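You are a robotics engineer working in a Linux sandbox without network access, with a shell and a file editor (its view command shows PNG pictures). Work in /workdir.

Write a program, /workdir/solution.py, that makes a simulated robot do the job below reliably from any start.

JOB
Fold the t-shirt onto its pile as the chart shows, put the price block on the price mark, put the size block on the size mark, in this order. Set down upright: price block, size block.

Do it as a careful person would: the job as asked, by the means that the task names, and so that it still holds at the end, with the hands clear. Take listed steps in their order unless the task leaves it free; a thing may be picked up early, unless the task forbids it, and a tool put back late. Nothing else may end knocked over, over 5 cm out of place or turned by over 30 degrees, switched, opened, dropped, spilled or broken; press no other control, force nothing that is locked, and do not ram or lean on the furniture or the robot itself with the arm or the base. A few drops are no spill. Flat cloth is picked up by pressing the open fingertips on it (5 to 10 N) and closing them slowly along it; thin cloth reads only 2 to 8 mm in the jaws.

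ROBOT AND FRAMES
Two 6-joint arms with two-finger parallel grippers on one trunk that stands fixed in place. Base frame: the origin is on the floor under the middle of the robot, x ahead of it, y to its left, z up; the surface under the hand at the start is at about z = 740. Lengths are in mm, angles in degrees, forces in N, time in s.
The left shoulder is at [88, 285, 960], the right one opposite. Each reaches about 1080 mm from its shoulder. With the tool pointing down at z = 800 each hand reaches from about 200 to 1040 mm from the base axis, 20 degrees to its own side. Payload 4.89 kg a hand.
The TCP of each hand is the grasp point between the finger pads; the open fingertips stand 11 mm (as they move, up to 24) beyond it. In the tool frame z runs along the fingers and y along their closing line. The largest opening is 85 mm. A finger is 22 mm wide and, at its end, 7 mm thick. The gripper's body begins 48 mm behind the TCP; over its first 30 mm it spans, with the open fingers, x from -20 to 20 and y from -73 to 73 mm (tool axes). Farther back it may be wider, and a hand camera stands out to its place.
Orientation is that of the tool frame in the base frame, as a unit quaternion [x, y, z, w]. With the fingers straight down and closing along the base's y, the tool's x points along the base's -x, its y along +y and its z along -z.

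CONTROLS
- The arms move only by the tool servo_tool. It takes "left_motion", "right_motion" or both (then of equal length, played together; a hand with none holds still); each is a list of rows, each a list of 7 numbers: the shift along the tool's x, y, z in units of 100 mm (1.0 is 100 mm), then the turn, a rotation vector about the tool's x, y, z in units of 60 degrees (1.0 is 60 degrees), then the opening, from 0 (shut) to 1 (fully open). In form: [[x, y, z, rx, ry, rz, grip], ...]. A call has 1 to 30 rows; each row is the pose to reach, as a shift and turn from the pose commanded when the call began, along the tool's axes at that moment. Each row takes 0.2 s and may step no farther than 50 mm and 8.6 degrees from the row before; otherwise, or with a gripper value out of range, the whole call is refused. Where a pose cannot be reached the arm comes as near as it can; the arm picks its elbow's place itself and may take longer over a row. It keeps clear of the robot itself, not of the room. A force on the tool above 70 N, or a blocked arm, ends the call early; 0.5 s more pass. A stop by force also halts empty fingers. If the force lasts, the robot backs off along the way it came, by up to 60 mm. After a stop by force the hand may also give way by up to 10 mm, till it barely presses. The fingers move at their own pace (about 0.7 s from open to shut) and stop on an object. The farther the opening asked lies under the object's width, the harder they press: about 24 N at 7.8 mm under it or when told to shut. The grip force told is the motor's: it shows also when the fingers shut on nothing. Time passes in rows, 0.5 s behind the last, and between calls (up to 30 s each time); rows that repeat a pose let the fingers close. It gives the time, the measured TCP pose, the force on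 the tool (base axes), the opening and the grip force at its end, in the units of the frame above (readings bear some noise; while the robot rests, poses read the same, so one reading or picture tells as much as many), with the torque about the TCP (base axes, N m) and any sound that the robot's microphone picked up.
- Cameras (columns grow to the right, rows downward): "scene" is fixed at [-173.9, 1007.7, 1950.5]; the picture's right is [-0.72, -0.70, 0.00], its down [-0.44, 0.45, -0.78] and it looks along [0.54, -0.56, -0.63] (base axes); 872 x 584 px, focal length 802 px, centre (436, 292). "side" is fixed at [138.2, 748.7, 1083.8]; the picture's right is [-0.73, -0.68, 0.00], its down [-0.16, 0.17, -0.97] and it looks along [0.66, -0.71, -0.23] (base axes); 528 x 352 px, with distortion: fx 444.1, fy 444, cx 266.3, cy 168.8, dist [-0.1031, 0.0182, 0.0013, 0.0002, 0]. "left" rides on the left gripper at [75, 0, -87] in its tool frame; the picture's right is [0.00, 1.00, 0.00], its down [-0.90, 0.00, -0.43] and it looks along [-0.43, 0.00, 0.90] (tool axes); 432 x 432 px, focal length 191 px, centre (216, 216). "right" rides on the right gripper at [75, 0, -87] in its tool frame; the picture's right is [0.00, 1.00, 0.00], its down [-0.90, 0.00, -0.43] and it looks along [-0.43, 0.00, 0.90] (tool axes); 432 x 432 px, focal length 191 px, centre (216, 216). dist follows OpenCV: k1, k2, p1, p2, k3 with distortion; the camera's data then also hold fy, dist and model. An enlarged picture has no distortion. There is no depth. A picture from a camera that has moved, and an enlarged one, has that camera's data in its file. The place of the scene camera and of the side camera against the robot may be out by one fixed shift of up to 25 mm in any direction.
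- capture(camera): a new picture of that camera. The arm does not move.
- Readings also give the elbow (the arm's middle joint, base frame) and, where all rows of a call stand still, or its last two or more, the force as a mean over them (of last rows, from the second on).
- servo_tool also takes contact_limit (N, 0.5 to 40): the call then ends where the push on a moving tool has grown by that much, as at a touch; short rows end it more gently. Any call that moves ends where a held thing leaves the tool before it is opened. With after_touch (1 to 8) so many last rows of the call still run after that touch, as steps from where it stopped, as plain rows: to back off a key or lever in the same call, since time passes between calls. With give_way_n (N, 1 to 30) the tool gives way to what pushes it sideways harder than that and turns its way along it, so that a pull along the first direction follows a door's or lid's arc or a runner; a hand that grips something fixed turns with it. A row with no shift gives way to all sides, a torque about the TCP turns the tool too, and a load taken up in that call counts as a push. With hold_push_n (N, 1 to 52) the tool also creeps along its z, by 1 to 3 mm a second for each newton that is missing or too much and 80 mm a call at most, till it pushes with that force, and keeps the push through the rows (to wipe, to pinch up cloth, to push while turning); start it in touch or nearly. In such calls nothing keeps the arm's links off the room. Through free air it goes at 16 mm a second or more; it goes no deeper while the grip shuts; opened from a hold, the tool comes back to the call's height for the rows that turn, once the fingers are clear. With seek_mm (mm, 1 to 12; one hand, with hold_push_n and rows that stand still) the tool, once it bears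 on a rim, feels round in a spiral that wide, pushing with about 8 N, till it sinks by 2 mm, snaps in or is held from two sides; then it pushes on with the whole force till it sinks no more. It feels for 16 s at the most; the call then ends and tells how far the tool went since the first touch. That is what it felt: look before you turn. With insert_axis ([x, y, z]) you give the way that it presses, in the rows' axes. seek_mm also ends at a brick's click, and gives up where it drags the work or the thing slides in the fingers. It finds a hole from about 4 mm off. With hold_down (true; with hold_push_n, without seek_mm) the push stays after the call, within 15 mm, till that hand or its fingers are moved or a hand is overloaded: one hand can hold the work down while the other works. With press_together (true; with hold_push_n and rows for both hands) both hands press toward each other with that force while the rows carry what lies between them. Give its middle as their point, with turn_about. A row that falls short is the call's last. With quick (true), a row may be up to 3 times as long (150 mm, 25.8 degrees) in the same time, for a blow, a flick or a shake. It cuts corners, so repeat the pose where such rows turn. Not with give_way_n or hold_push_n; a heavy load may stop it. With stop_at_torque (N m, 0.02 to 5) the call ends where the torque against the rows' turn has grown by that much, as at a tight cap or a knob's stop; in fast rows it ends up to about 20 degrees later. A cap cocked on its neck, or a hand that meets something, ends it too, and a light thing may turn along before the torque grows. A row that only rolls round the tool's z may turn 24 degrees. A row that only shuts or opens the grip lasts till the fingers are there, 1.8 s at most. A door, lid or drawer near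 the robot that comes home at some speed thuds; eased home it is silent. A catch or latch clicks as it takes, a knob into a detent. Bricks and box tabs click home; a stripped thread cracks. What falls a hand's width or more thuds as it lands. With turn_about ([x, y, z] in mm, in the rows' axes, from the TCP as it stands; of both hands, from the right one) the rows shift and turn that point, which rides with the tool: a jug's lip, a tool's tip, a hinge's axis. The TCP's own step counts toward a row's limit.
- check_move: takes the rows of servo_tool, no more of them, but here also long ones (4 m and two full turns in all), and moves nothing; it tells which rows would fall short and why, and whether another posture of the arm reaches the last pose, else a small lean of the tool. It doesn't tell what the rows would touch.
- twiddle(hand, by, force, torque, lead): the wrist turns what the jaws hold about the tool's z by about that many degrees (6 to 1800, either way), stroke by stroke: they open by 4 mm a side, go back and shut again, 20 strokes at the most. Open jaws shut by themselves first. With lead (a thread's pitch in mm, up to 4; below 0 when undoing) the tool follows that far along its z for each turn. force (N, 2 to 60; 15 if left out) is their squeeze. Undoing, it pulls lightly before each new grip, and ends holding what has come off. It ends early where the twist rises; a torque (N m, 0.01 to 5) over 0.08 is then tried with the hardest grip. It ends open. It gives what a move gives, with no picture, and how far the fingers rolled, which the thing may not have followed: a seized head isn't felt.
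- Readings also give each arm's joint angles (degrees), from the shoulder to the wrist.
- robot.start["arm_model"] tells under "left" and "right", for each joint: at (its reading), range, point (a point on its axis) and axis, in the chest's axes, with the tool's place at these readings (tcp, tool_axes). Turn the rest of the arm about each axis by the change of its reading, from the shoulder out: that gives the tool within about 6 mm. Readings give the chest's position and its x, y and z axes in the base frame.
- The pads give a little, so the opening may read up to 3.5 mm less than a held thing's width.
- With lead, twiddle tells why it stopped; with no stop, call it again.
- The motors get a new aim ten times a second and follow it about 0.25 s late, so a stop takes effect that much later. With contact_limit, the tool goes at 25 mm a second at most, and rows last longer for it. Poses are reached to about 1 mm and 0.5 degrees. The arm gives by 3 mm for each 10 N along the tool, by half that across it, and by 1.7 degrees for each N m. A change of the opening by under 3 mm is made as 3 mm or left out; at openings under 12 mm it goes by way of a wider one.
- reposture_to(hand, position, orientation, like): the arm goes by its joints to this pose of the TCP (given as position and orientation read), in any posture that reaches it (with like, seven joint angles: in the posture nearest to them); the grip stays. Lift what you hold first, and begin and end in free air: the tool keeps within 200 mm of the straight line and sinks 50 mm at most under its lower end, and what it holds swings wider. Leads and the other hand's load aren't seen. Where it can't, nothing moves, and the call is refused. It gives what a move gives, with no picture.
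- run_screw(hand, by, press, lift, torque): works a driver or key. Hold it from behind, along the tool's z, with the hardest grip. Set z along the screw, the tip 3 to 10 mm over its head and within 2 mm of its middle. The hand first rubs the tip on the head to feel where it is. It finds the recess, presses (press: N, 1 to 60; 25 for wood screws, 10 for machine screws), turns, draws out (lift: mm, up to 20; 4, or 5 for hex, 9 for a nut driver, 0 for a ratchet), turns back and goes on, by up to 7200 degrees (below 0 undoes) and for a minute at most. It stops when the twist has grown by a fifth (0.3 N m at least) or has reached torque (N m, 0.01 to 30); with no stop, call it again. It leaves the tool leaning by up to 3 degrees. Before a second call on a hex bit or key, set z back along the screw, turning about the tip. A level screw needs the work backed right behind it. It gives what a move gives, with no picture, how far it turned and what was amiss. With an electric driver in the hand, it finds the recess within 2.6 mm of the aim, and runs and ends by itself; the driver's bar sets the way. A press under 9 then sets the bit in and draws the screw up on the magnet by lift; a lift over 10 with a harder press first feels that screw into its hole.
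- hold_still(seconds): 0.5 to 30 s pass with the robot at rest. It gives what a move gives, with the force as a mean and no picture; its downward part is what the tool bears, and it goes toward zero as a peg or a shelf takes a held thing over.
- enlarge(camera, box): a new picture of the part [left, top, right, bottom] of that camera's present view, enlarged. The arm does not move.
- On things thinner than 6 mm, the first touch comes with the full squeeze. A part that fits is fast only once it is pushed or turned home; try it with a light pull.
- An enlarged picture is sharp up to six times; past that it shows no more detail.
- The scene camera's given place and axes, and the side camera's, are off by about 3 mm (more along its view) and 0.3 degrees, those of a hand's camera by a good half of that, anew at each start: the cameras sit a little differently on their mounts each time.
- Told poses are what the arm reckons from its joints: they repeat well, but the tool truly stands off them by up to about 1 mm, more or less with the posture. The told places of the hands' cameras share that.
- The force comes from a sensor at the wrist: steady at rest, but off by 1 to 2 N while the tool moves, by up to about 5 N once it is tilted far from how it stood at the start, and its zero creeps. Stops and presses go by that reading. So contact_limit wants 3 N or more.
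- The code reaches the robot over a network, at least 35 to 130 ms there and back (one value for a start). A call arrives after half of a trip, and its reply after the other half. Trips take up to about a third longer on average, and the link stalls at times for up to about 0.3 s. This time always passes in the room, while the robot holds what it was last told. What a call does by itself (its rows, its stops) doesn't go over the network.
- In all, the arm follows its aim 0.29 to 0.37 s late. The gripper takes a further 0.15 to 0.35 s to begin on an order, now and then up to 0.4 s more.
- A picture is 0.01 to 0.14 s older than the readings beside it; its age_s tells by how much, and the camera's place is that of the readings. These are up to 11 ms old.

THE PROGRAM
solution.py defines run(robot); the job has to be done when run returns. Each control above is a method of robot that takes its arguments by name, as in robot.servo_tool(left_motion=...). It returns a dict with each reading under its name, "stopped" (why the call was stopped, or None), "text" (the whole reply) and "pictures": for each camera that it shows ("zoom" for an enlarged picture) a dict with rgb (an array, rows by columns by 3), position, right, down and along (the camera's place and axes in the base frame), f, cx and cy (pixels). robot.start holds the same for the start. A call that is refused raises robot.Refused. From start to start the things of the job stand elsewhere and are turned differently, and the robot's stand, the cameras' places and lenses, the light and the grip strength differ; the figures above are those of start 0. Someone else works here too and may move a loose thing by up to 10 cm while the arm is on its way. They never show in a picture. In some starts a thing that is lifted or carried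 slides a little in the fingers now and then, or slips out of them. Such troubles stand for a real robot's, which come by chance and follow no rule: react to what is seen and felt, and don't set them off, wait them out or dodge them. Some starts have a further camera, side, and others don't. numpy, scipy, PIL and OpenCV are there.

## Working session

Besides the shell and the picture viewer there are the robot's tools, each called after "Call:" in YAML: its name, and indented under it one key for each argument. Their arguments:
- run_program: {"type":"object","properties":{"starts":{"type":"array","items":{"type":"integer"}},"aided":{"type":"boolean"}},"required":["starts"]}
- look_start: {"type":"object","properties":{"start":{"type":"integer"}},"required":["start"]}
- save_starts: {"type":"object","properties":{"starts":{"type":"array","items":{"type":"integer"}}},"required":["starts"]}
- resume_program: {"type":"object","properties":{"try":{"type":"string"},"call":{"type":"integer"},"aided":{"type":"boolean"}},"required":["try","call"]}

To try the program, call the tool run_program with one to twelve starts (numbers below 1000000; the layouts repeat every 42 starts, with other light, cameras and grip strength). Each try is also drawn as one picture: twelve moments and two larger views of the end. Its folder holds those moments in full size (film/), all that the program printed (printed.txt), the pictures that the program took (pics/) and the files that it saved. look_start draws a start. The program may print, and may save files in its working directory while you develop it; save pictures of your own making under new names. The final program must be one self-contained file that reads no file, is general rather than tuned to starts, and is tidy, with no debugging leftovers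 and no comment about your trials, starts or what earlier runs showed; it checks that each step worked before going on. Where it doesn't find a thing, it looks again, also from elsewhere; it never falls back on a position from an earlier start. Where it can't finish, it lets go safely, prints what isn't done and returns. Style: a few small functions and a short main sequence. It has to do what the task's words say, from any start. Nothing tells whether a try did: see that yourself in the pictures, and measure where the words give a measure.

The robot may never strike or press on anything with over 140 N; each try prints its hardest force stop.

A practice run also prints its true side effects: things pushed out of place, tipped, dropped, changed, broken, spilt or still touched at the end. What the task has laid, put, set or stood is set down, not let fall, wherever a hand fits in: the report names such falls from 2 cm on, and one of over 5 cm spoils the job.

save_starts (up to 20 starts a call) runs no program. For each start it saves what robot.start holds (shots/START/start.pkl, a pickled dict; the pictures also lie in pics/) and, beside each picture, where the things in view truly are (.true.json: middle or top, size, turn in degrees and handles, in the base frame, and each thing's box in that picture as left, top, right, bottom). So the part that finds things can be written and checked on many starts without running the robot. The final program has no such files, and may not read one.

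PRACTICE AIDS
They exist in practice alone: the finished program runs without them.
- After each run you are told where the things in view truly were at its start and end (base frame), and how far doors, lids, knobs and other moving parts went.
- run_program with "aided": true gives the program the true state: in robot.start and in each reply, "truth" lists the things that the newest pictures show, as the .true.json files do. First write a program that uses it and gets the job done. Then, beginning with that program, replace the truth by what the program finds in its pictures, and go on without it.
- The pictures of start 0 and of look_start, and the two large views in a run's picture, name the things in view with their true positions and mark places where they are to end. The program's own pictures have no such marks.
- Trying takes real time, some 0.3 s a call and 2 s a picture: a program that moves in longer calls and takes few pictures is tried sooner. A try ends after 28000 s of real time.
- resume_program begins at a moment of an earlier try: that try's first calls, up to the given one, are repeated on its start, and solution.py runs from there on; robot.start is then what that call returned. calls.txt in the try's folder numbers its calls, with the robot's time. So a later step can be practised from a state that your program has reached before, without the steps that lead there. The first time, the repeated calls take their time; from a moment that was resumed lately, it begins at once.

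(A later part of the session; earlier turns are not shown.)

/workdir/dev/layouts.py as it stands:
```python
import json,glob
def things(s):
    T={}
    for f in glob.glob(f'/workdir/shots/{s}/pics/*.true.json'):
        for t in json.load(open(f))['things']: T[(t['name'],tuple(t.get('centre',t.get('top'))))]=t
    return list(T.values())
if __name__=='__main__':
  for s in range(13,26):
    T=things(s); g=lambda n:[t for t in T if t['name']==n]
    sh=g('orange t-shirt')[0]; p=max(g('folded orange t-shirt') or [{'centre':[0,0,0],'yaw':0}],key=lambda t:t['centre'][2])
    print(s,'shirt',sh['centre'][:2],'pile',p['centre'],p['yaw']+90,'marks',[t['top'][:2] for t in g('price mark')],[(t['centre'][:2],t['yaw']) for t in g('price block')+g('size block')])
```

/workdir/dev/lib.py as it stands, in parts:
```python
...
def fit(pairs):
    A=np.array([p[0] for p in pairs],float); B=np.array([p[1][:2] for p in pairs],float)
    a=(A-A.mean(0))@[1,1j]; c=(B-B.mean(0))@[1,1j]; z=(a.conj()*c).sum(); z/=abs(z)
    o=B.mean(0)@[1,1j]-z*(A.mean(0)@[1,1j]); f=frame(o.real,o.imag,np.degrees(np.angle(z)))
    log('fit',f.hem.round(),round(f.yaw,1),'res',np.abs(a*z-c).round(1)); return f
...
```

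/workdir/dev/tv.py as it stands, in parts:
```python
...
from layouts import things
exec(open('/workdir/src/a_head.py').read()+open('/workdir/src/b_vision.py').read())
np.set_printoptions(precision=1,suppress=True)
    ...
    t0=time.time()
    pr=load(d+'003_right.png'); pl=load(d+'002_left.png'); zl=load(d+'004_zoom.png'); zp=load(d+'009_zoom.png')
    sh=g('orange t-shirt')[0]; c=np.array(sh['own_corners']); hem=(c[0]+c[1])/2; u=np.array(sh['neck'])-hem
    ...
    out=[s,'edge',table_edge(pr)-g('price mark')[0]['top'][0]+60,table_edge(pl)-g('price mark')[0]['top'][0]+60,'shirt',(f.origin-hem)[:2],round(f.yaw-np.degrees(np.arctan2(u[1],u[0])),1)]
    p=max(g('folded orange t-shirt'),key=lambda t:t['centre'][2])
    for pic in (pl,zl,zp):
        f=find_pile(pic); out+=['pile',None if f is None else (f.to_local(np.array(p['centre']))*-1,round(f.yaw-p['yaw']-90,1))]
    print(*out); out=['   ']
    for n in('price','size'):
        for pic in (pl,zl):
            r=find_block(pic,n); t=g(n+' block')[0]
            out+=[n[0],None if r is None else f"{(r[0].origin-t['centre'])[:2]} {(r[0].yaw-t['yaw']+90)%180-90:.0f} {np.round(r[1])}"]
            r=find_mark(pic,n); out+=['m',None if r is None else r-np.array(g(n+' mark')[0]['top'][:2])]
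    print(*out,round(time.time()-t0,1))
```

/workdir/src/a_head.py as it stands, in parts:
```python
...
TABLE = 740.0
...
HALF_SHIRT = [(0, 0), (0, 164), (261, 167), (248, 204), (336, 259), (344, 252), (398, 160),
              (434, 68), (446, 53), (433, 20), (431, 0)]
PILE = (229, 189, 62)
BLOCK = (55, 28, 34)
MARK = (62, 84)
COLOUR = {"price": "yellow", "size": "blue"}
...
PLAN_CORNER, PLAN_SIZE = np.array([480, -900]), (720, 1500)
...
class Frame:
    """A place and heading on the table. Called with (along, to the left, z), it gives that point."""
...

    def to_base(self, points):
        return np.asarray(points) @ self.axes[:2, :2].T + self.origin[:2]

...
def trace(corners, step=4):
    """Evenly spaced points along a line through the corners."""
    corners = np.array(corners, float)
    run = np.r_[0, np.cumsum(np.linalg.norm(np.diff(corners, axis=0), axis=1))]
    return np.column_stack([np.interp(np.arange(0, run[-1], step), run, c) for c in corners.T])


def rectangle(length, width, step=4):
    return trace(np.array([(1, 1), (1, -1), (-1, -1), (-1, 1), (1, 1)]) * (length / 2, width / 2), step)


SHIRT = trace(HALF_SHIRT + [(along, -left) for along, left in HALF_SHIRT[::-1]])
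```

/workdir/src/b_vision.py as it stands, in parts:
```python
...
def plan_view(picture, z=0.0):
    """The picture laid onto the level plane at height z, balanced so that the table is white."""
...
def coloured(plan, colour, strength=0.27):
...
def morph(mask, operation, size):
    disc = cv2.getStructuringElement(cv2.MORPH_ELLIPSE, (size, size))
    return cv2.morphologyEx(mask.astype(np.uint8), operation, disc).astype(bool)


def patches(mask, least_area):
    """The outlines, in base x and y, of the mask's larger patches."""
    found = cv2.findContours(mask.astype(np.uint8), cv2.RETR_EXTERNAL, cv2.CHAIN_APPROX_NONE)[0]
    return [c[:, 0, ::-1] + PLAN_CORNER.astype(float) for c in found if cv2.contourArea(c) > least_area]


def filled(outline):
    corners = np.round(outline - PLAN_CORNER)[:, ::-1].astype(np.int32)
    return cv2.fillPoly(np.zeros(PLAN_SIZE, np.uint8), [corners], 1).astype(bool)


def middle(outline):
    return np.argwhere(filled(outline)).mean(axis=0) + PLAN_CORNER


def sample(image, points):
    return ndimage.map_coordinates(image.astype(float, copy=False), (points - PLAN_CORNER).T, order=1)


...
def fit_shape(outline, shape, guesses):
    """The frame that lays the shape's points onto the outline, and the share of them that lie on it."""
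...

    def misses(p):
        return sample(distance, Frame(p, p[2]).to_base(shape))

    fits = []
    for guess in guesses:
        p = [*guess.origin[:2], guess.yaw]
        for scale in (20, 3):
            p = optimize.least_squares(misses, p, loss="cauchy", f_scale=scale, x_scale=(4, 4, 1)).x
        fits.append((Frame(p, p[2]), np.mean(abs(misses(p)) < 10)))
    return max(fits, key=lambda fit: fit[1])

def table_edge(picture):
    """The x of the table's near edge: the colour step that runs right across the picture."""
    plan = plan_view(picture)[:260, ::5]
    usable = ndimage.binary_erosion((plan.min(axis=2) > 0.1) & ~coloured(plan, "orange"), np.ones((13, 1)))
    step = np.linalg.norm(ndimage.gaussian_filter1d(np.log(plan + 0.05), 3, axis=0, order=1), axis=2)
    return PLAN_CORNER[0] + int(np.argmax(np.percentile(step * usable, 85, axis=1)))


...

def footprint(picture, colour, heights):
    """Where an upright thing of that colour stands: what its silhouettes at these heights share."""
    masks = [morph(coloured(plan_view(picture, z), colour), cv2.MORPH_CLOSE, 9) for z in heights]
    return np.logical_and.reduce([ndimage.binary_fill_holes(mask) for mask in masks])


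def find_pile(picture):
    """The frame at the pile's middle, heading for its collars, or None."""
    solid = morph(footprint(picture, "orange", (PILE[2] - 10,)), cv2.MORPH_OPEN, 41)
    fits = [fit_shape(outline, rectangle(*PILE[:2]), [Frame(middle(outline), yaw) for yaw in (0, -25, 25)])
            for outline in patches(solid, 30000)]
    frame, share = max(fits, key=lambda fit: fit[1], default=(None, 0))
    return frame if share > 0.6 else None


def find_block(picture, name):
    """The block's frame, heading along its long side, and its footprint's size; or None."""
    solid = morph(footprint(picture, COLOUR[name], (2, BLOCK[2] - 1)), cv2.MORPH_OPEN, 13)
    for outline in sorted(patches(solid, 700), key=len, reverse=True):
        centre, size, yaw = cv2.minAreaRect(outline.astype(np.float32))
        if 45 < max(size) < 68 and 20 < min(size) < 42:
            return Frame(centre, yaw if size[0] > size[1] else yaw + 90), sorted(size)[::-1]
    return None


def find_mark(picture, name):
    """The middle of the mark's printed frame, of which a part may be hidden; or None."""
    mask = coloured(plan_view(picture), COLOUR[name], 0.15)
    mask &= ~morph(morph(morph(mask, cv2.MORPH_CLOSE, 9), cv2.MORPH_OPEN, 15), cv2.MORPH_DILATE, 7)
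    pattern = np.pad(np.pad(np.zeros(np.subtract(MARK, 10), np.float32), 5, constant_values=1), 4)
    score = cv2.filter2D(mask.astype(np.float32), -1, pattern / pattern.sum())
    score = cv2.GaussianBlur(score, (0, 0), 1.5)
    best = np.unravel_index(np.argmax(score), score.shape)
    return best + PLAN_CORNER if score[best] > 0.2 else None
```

View /workdir/dev/t.png

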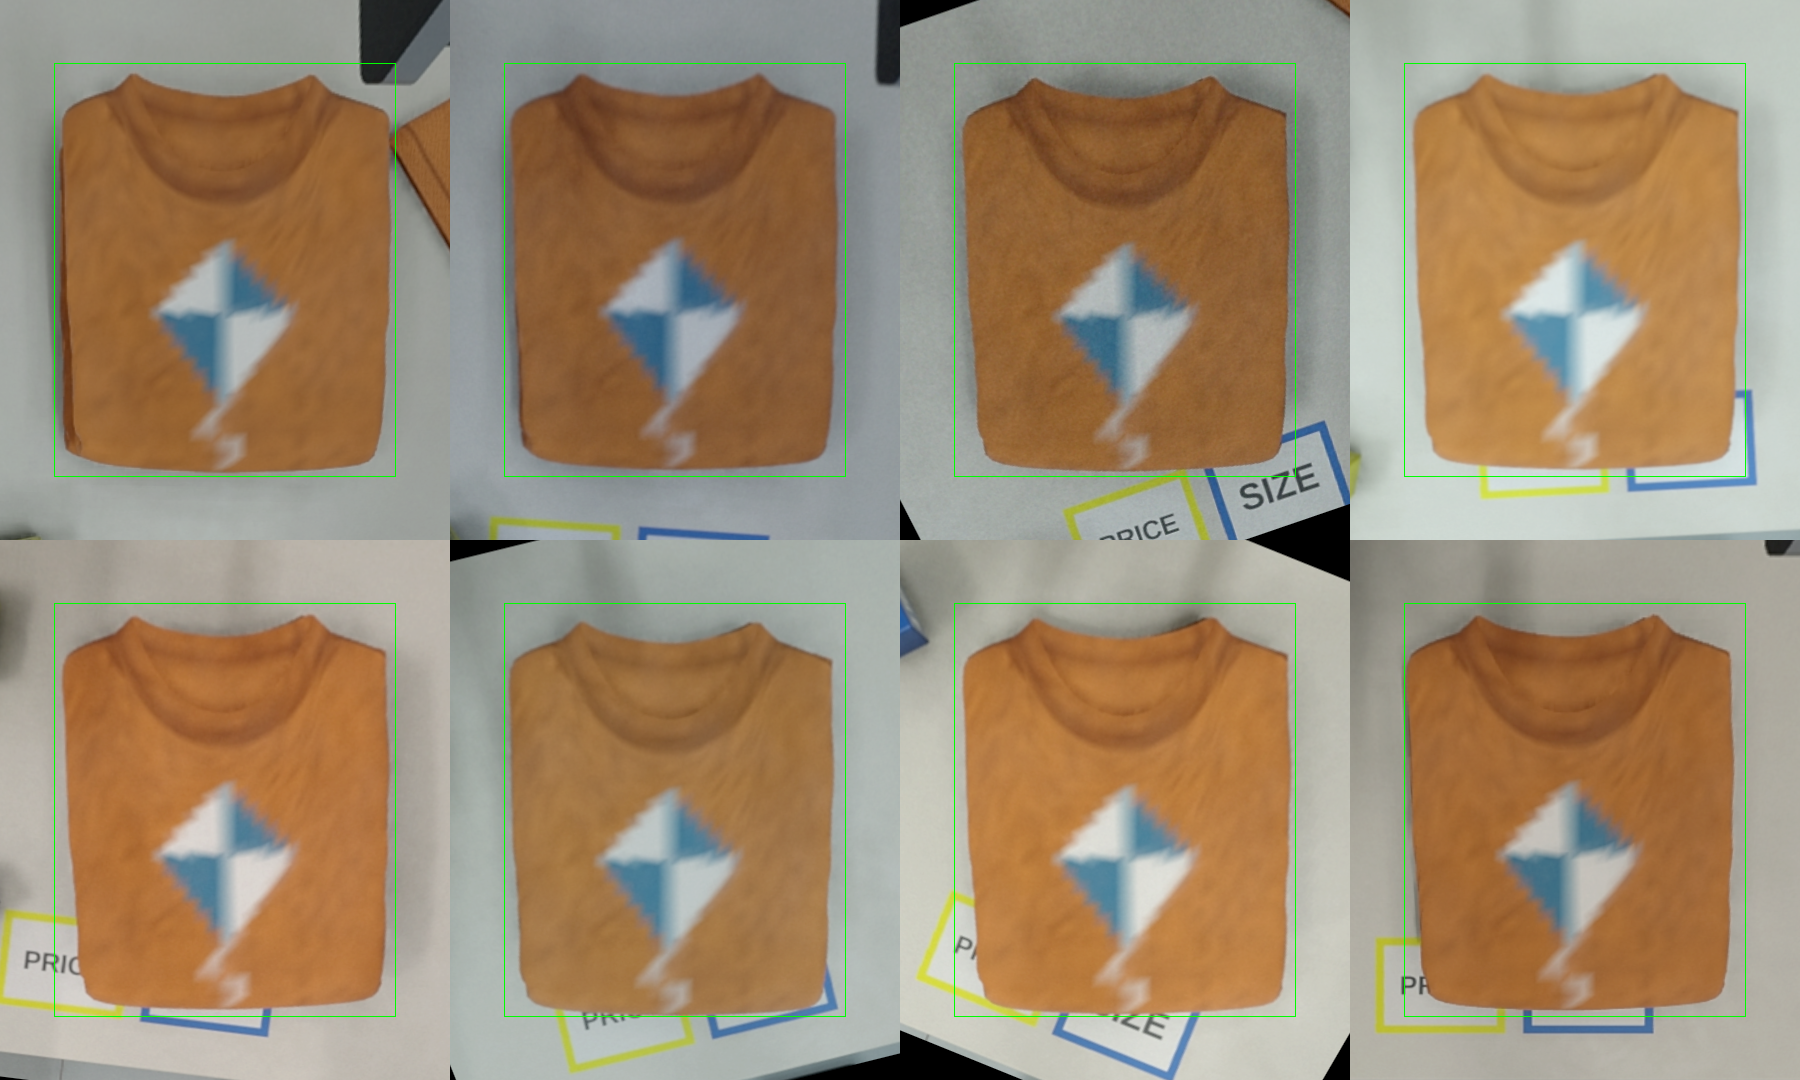

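```bash
cd /workdir/src; python - <<'E'
s=open('a_head.py').read()
s=s.replace('''PILE = (229, 189, 62)
''','''# The same for a folded shirt, from its centre.
HALF_FOLDED = [(-112, 0), (-110, 60), (-105, 80), (-92, 85), (0, 88), (87, 90), (97, 62), (109, 49),
               (99, 22), (96, 0)]
PILE = (224, 182, 62)
''')
s=s.replace('''SHIRT = trace(HALF_SHIRT + [(along, -left) for along, left in HALF_SHIRT[::-1]])
''','''def mirrored(half):
    return trace(half + [(along, -left) for along, left in half[::-1]])


SHIRT, FOLDED = mirrored(HALF_SHIRT), mirrored(HALF_FOLDED)
''')
open('a_head.py','w').write(s)
s=open('b_vision.py').read()
s=s.replace('''    return ndimage.map_coordinates(image.astype(float, copy=False), (points - PLAN_CORNER).T, order=1)''','''    return ndimage.map_coordinates(image, (points - PLAN_CORNER).T, order=1, mode="nearest")''')
s=s.replace('''    def misses(p):
        return sample(distance, Frame(p, p[2]).to_base(shape))

    fits = []
    for guess in guesses:
        p = [*guess.origin[:2], guess.yaw]
        for scale in (20, 3):
            p = optimize.least_squares(misses, p, loss="cauchy", f_scale=scale, x_scale=(4, 4, 1)).x
        fits.append((Frame(p, p[2]), np.mean(abs(misses(p)) < 10)))
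''','''    def misses(shift, frame):
        return sample(distance, frame.moved(*shift).to_base(shape))

    fits = []
    for frame in guesses:
        for scale in (20, 3):
            frame = frame.moved(*optimize.least_squares(misses, np.zeros(3), args=(frame,), loss="cauchy",
                                                        f_scale=scale, x_scale=(4, 4, 1)).x)
        fits.append((frame, np.mean(abs(misses((0, 0, 0), frame)) < 10)))
''')
s=s.replace('''    solid = morph(footprint(picture, "orange", (PILE[2] - 10,)), cv2.MORPH_OPEN, 41)
    fits = [fit_shape(outline, rectangle(*PILE[:2]), [''','''    solid = morph(footprint(picture, "orange", (PILE[2] - 10,)), cv2.MORPH_OPEN, 21)
    fits = [fit_shape(outline, FOLDED, [''')
s=s.replace('''    masks = [morph(coloured(plan_view(picture, z), colour), cv2.MORPH_CLOSE, 9) for z in heights]''','''    masks = [morph(coloured(plan_view(picture, z), colour, 0.2), cv2.MORPH_CLOSE, 13) for z in heights]''')
open('b_vision.py','w').write(s)
s=open('a_head.py').read()
s=s.replace('''    def to_base(self''','''    def moved(self, along, left=0.0, yaw=0.0):
        return Frame(self(along, left), self.yaw + yaw)

    def to_base(self''')
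open('a_head.py','w').write(s)
E
cd ..; sed -i "s/zp=load(d+'009_zoom.png')/zp=load(sorted(__import__('glob').glob(d+'*zoom.png'))[-1])/; s/p=max(g('folded orange t-shirt'),/p=max(g('folded orange t-shirt') or [{'centre':[0,0,0],'yaw':0}],/" dev/tv.py; python dev/tv.py | sed 's/array//g; s/np.float64//g'
```

```text
2 edge -11.0 -73.0 shirt [1.9 0.4] 0.2 pile None pile (([-6.8,  9.2]), -1.1) pile (([0.3, 2.6]), -0.9)
    p [0.7 0.7] -1 [56. 30.] m [0. 0.] p [0.3 0.7] -2 [57. 30.] m [1. 0.] s [1.3 0.3] -0 [51. 28.] m [0. 0.] s [1.2 0.8] -0 [52. 28.] m [0. 0.] 1.4
4 edge -2.0 0.0 shirt [0.5 0.9] 0.0 pile (([-2.5,  2.2]), -0.2) pile (([-1. ,  0.1]), 0.9) pile (([1.2, 0.4]), 0.2)
    p [ 0. -2.] 6 [59. 33.] m [2. 0.] p None m [2. 0.] s None m [2. 0.] s [2.5 2.2] 1 [54. 23.] m [2. 0.] 1.5
5 edge -12.0 -73.0 shirt [-1.7  1.6] -0.1 pile (([-1.5, -1.6]), 0.9) pile (([-1.7, -1.7]), 1.0) pile (([-0.2, -1.4]), 1.1)
    p [-0.7 -1.3] 2 [54. 27.] m [ 0. -2.] p [-1.2 -2. ] 1 [54. 28.] m [ 0. -2.] s [-1.5 -1.6] -0 [53. 24.] m [ 0. -1.] s [-1.5 -1.6] -0 [54. 24.] m [ 0. -2.] 1.5
10 edge -11.0 -72.0 shirt [-1.  -0.6] -0.0 pile (([ 0.8, -0.8]), 0.2) pile (([ 0.7, -1. ]), 0.1) pile (([ 1.5, -1.6]), 0.7)
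    p [-0.4 -1. ] -0 [52. 25.] m [ 1. -2.] p [-0.5 -1. ] -0 [53. 26.] m [ 1. -1.] s None m [ 1. -1.] s None m [ 1. -1.] 1.4
11 edge -3.0 -122.0 shirt [-1.2 -1.9] 0.2 pile (([ 0.4, -1.8]), 1.1) pile (([ 0.5, -1.6]), 1.0) pile (([ 1. , -1.6]), 1.2)
    p [ 0.5 -1.5] 3 [53. 29.] m [ 2. -2.] p [ 1. -2.] 3 [54. 30.] m [ 2. -2.] s [ 2.9 -0.4] 2 [49. 20.] m [ 3. -2.] s [2.8 0.6] 1 [51. 21.] m [ 2. -1.] 1.5
13 edge -4.0 -74.0 shirt [ 0.8 -1.7] -0.0 pile (([756.6, 393.8]), -112.3) pile (([755.8, 395.1]), -112.4) pile (([766. , 384.8]), -111.8)
    p [-0.9 -0.5] 0 [56. 26.] m [0. 2.] p [-0.7 -0.3] 1 [55. 25.] m [0. 2.] s [-1. -1.] 1 [52. 26.] m [0. 3.] s [-1.1 -0.8] 1 [54. 27.] m [0. 3.] 1.4
17 edge -5.0 -73.0 shirt [-3.3  0.3] 0.2 pile (([-1.2, -0.2]), 0.3) pile (([-1.1, -0.2]), 0.8) pile (([-1.1, -1.7]), 1.0)
    p [-1. -1.] -1 [52. 27.] m [ 0. -3.] p [-0.9 -1. ] 2 [54. 27.] m [ 0. -2.] s None m [ 0. -2.] s [-0.7 -2.8] 0 [52. 27.] m [-1. -2.] 1.5
19 edge -2.0 -1.0 shirt [1.2 0.6] -0.2 pile (([-0. ,  4.1]), -0.1) pile (([0.1, 3.8]), 0.2) pile (([0.6, 1.9]), 1.0)
    p [0.7 2.5] 1 [55. 26.] m [1. 2.] p [0.4 1.9] 0 [56. 27.] m [1. 2.] s None m [1. 2.] s [0.3 1.1] -0 [54. 26.] m [1. 2.] 1.5
21 edge -13.0 -72.0 shirt [-0.4  3.7] -0.0 pile (([-4. ,  2.9]), -0.1) pile (([-3.9,  2.9]), -0.3) pile (([-2.7,  2. ]), 0.5)
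    p [-2.2  1.5] -1 [52. 26.] m [-2.  3.] p [-2.2  1.9] -2 [54. 27.] m [-2.  3.] s [-0.2  3.7] 0 [51. 22.] m [-2.  3.] s [-0.2  4.2] 0 [52. 23.] m [-2.  3.] 1.4
25 edge -4.0 -1.0 shirt [-0.8  1.1] 0.0 pile (([ 0.1, -2. ]), 1.3) pile (([-0.3, 15.5]), -1.9) pile (([1. , 1.4]), 0.4)
    p [1.5 0.9] -0 [54. 30.] m [1. 1.] p [1.2 1. ] -0 [54. 30.] m [1. 1.] s [1.5 1. ] -1 [52. 25.] m [1. 1.] s [1.  0.5] -1 [53. 26.] m [1. 1.] 1.3
```

```bash
cd /workdir/src; python - <<'E'
s=open('b_vision.py').read()
i=s.index('def footprint'); 
s=s[:i]+'''def find_pile(picture):
    """The frame at the pile's centre, heading for its collars, or None."""
    mask = ndimage.binary_fill_holes(morph(coloured(plan_view(picture, PILE[2] - 10), "orange"), cv2.MORPH_CLOSE, 9))
    fits = [fit_shape(outline, FOLDED, [Frame(middle(outline), yaw) for yaw in (0, -25, 25)])
            for outline in patches(morph(mask, cv2.MORPH_OPEN, 15), 30000)]
    frame, share = max(fits, key=lambda fit: fit[1], default=(None, 0))
    return frame if share > 0.8 else None


def find_mark(picture, name):
    """The frame at the centre of a mark, of which a part may be hidden; or None."""
    mask = coloured(plan_view(picture), COLOUR[name], 0.15)
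    mask &= ~morph(morph(morph(mask, cv2.MORPH_CLOSE, 9), cv2.MORPH_OPEN, 15), cv2.MORPH_DILATE, 7)
    border = np.pad(np.zeros(np.subtract(MARK, 10), np.float32), 5, constant_values=1)
    score = cv2.GaussianBlur(cv2.filter2D(mask.astype(np.float32), -1, border / border.sum()), (0, 0), 1.5)
    best = np.unravel_index(np.argmax(score), score.shape)
    return Frame(best + PLAN_CORNER) if score[best] > 0.2 else None


def find_block(picture, name, mark):
    """The block's frame, heading along its long side, or None.

    Its footprint is what its silhouettes at table height and at the height of its top have in common.
    """
    plan = plan_view(picture)
    outer, inner = (filled(mark.to_base(rectangle(*np.add(MARK, grown)))) for grown in (8, -18))
    on_cloth = ndimage.binary_fill_holes(morph(coloured(plan, "orange"), cv2.MORPH_CLOSE, 9))
    mask = coloured(plan, COLOUR[name], 0.2) & ~(outer & ~inner) & ~on_cloth
    camera = np.array(picture["position"])
    for outline in sorted(patches(morph(mask, cv2.MORPH_CLOSE, 17), 500), key=len, reverse=True):
        low = cv2.convexHull(outline.astype(np.float32))
        high = low + (camera[:2] - low) * BLOCK[2] / (camera[2] - TABLE)
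        area, shared = cv2.intersectConvexConvex(low, high.astype(np.float32))
        if area > 700:
            centre, size, yaw = cv2.minAreaRect(shared)
            if 44 < max(size) < 68 and 18 < min(size) < 42:
                return Frame(centre, yaw if size[0] > size[1] else yaw + 90)
    return None


'''
s=s.replace('np.ones((13, 1))','np.ones((27, 1))')
open('b_vision.py','w').write(s)
s=open('../dev/tv.py').read()
s=s.replace("r=find_block(pic,n);","mk=find_mark(pic,n); r=find_block(pic,n,mk);").replace("{(r[0].origin-t['centre'])[:2]} {(r[0].yaw-t['yaw']+90)%180-90:.0f} {np.round(r[1])}","{(r.origin-t['centre'])[:2]} {(r.yaw-t['yaw']+90)%180-90:.0f}")
s=s.replace("""            r=find_mark(pic,n); out+=['m',None if r is None else r-np.array(g(n+' mark')[0]['top'][:2])]\n""","")
s=s.replace("print(*out); out=['   ']","out=out[:4]+out[7:9]")
open('../dev/tv.py','w').write(s)
E
cd ..; python dev/tv.py | sed 's/array//g; s/np.float64//g'
```

```text
2 edge 0.0 -2.0 pile None p [0.7 0.6] 0 p [0.4 0.7] 0 s [1.5 0.3] 0 s [1.2 0.7] -0 1.1
4 edge -2.0 0.0 pile (([-3.2,  2. ]), -0.1) p [ 1.5 -0.6] -1 p [ 1.4 -0.2] -1 s [2.5 2. ] 1 s [2.  1.1] -1 1.1
5 edge -4.0 -2.0 pile (([-1.8, -2.1]), 0.8) p [-0.5 -1.4] 0 p [-1.2 -2. ] 1 s [-1.3 -1.7] -1 s [-1.5 -1.7] -0 1.1
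10 edge -3.0 -2.0 pile (([ 0.8, -1.2]), -0.0) p [-0.6 -1. ] -0 p [-0.6 -1. ] 1 s None s [2.9 0.1] -4 1.1
11 edge -4.0 0.0 pile (([ 0.6, -1.9]), 1.0) p [ 0.9 -1.5] 0 p [ 1.3 -1.5] 3 s [2.6 0.1] 2 s [2.8 0.8] -1 1.2
13 edge -4.0 -1.0 pile (([756.3, 392.9]), -112.2) p [-0.8 -0.8] 0 p [-0.7 -0.4] 1 s [-1.1 -1. ] 1 s [-1.  -0.7] 1 1.1
17 edge -5.0 -3.0 pile (([-1.4, -0.6]), 0.6) p [-1.3 -0.8] 1 p [-0.9 -0.8] 0 s [-0.6 -2.8] 1 s [-0.5 -2.7] 1 1.2
19 edge -2.0 -1.0 pile (([-0.2,  4.2]), 0.1) p [0.6 2.6] 1 p [0.4 2.1] 1 s [0.6 1.6] 2 s [0.3 1.2] 0 1.1
21 edge -3.0 -6.0 pile None p [-2.2  1.6] -0 p [-2.3  2. ] -2 s [-0.6  4. ] 1 s [-0.3  4. ] -0 1.0
25 edge -4.0 -1.0 pile None p [1.5 0.9] -0 p [1.3 1.1] -0 s [1.3 0.8] -1 s [1.8 0.4] -1 1.0
```

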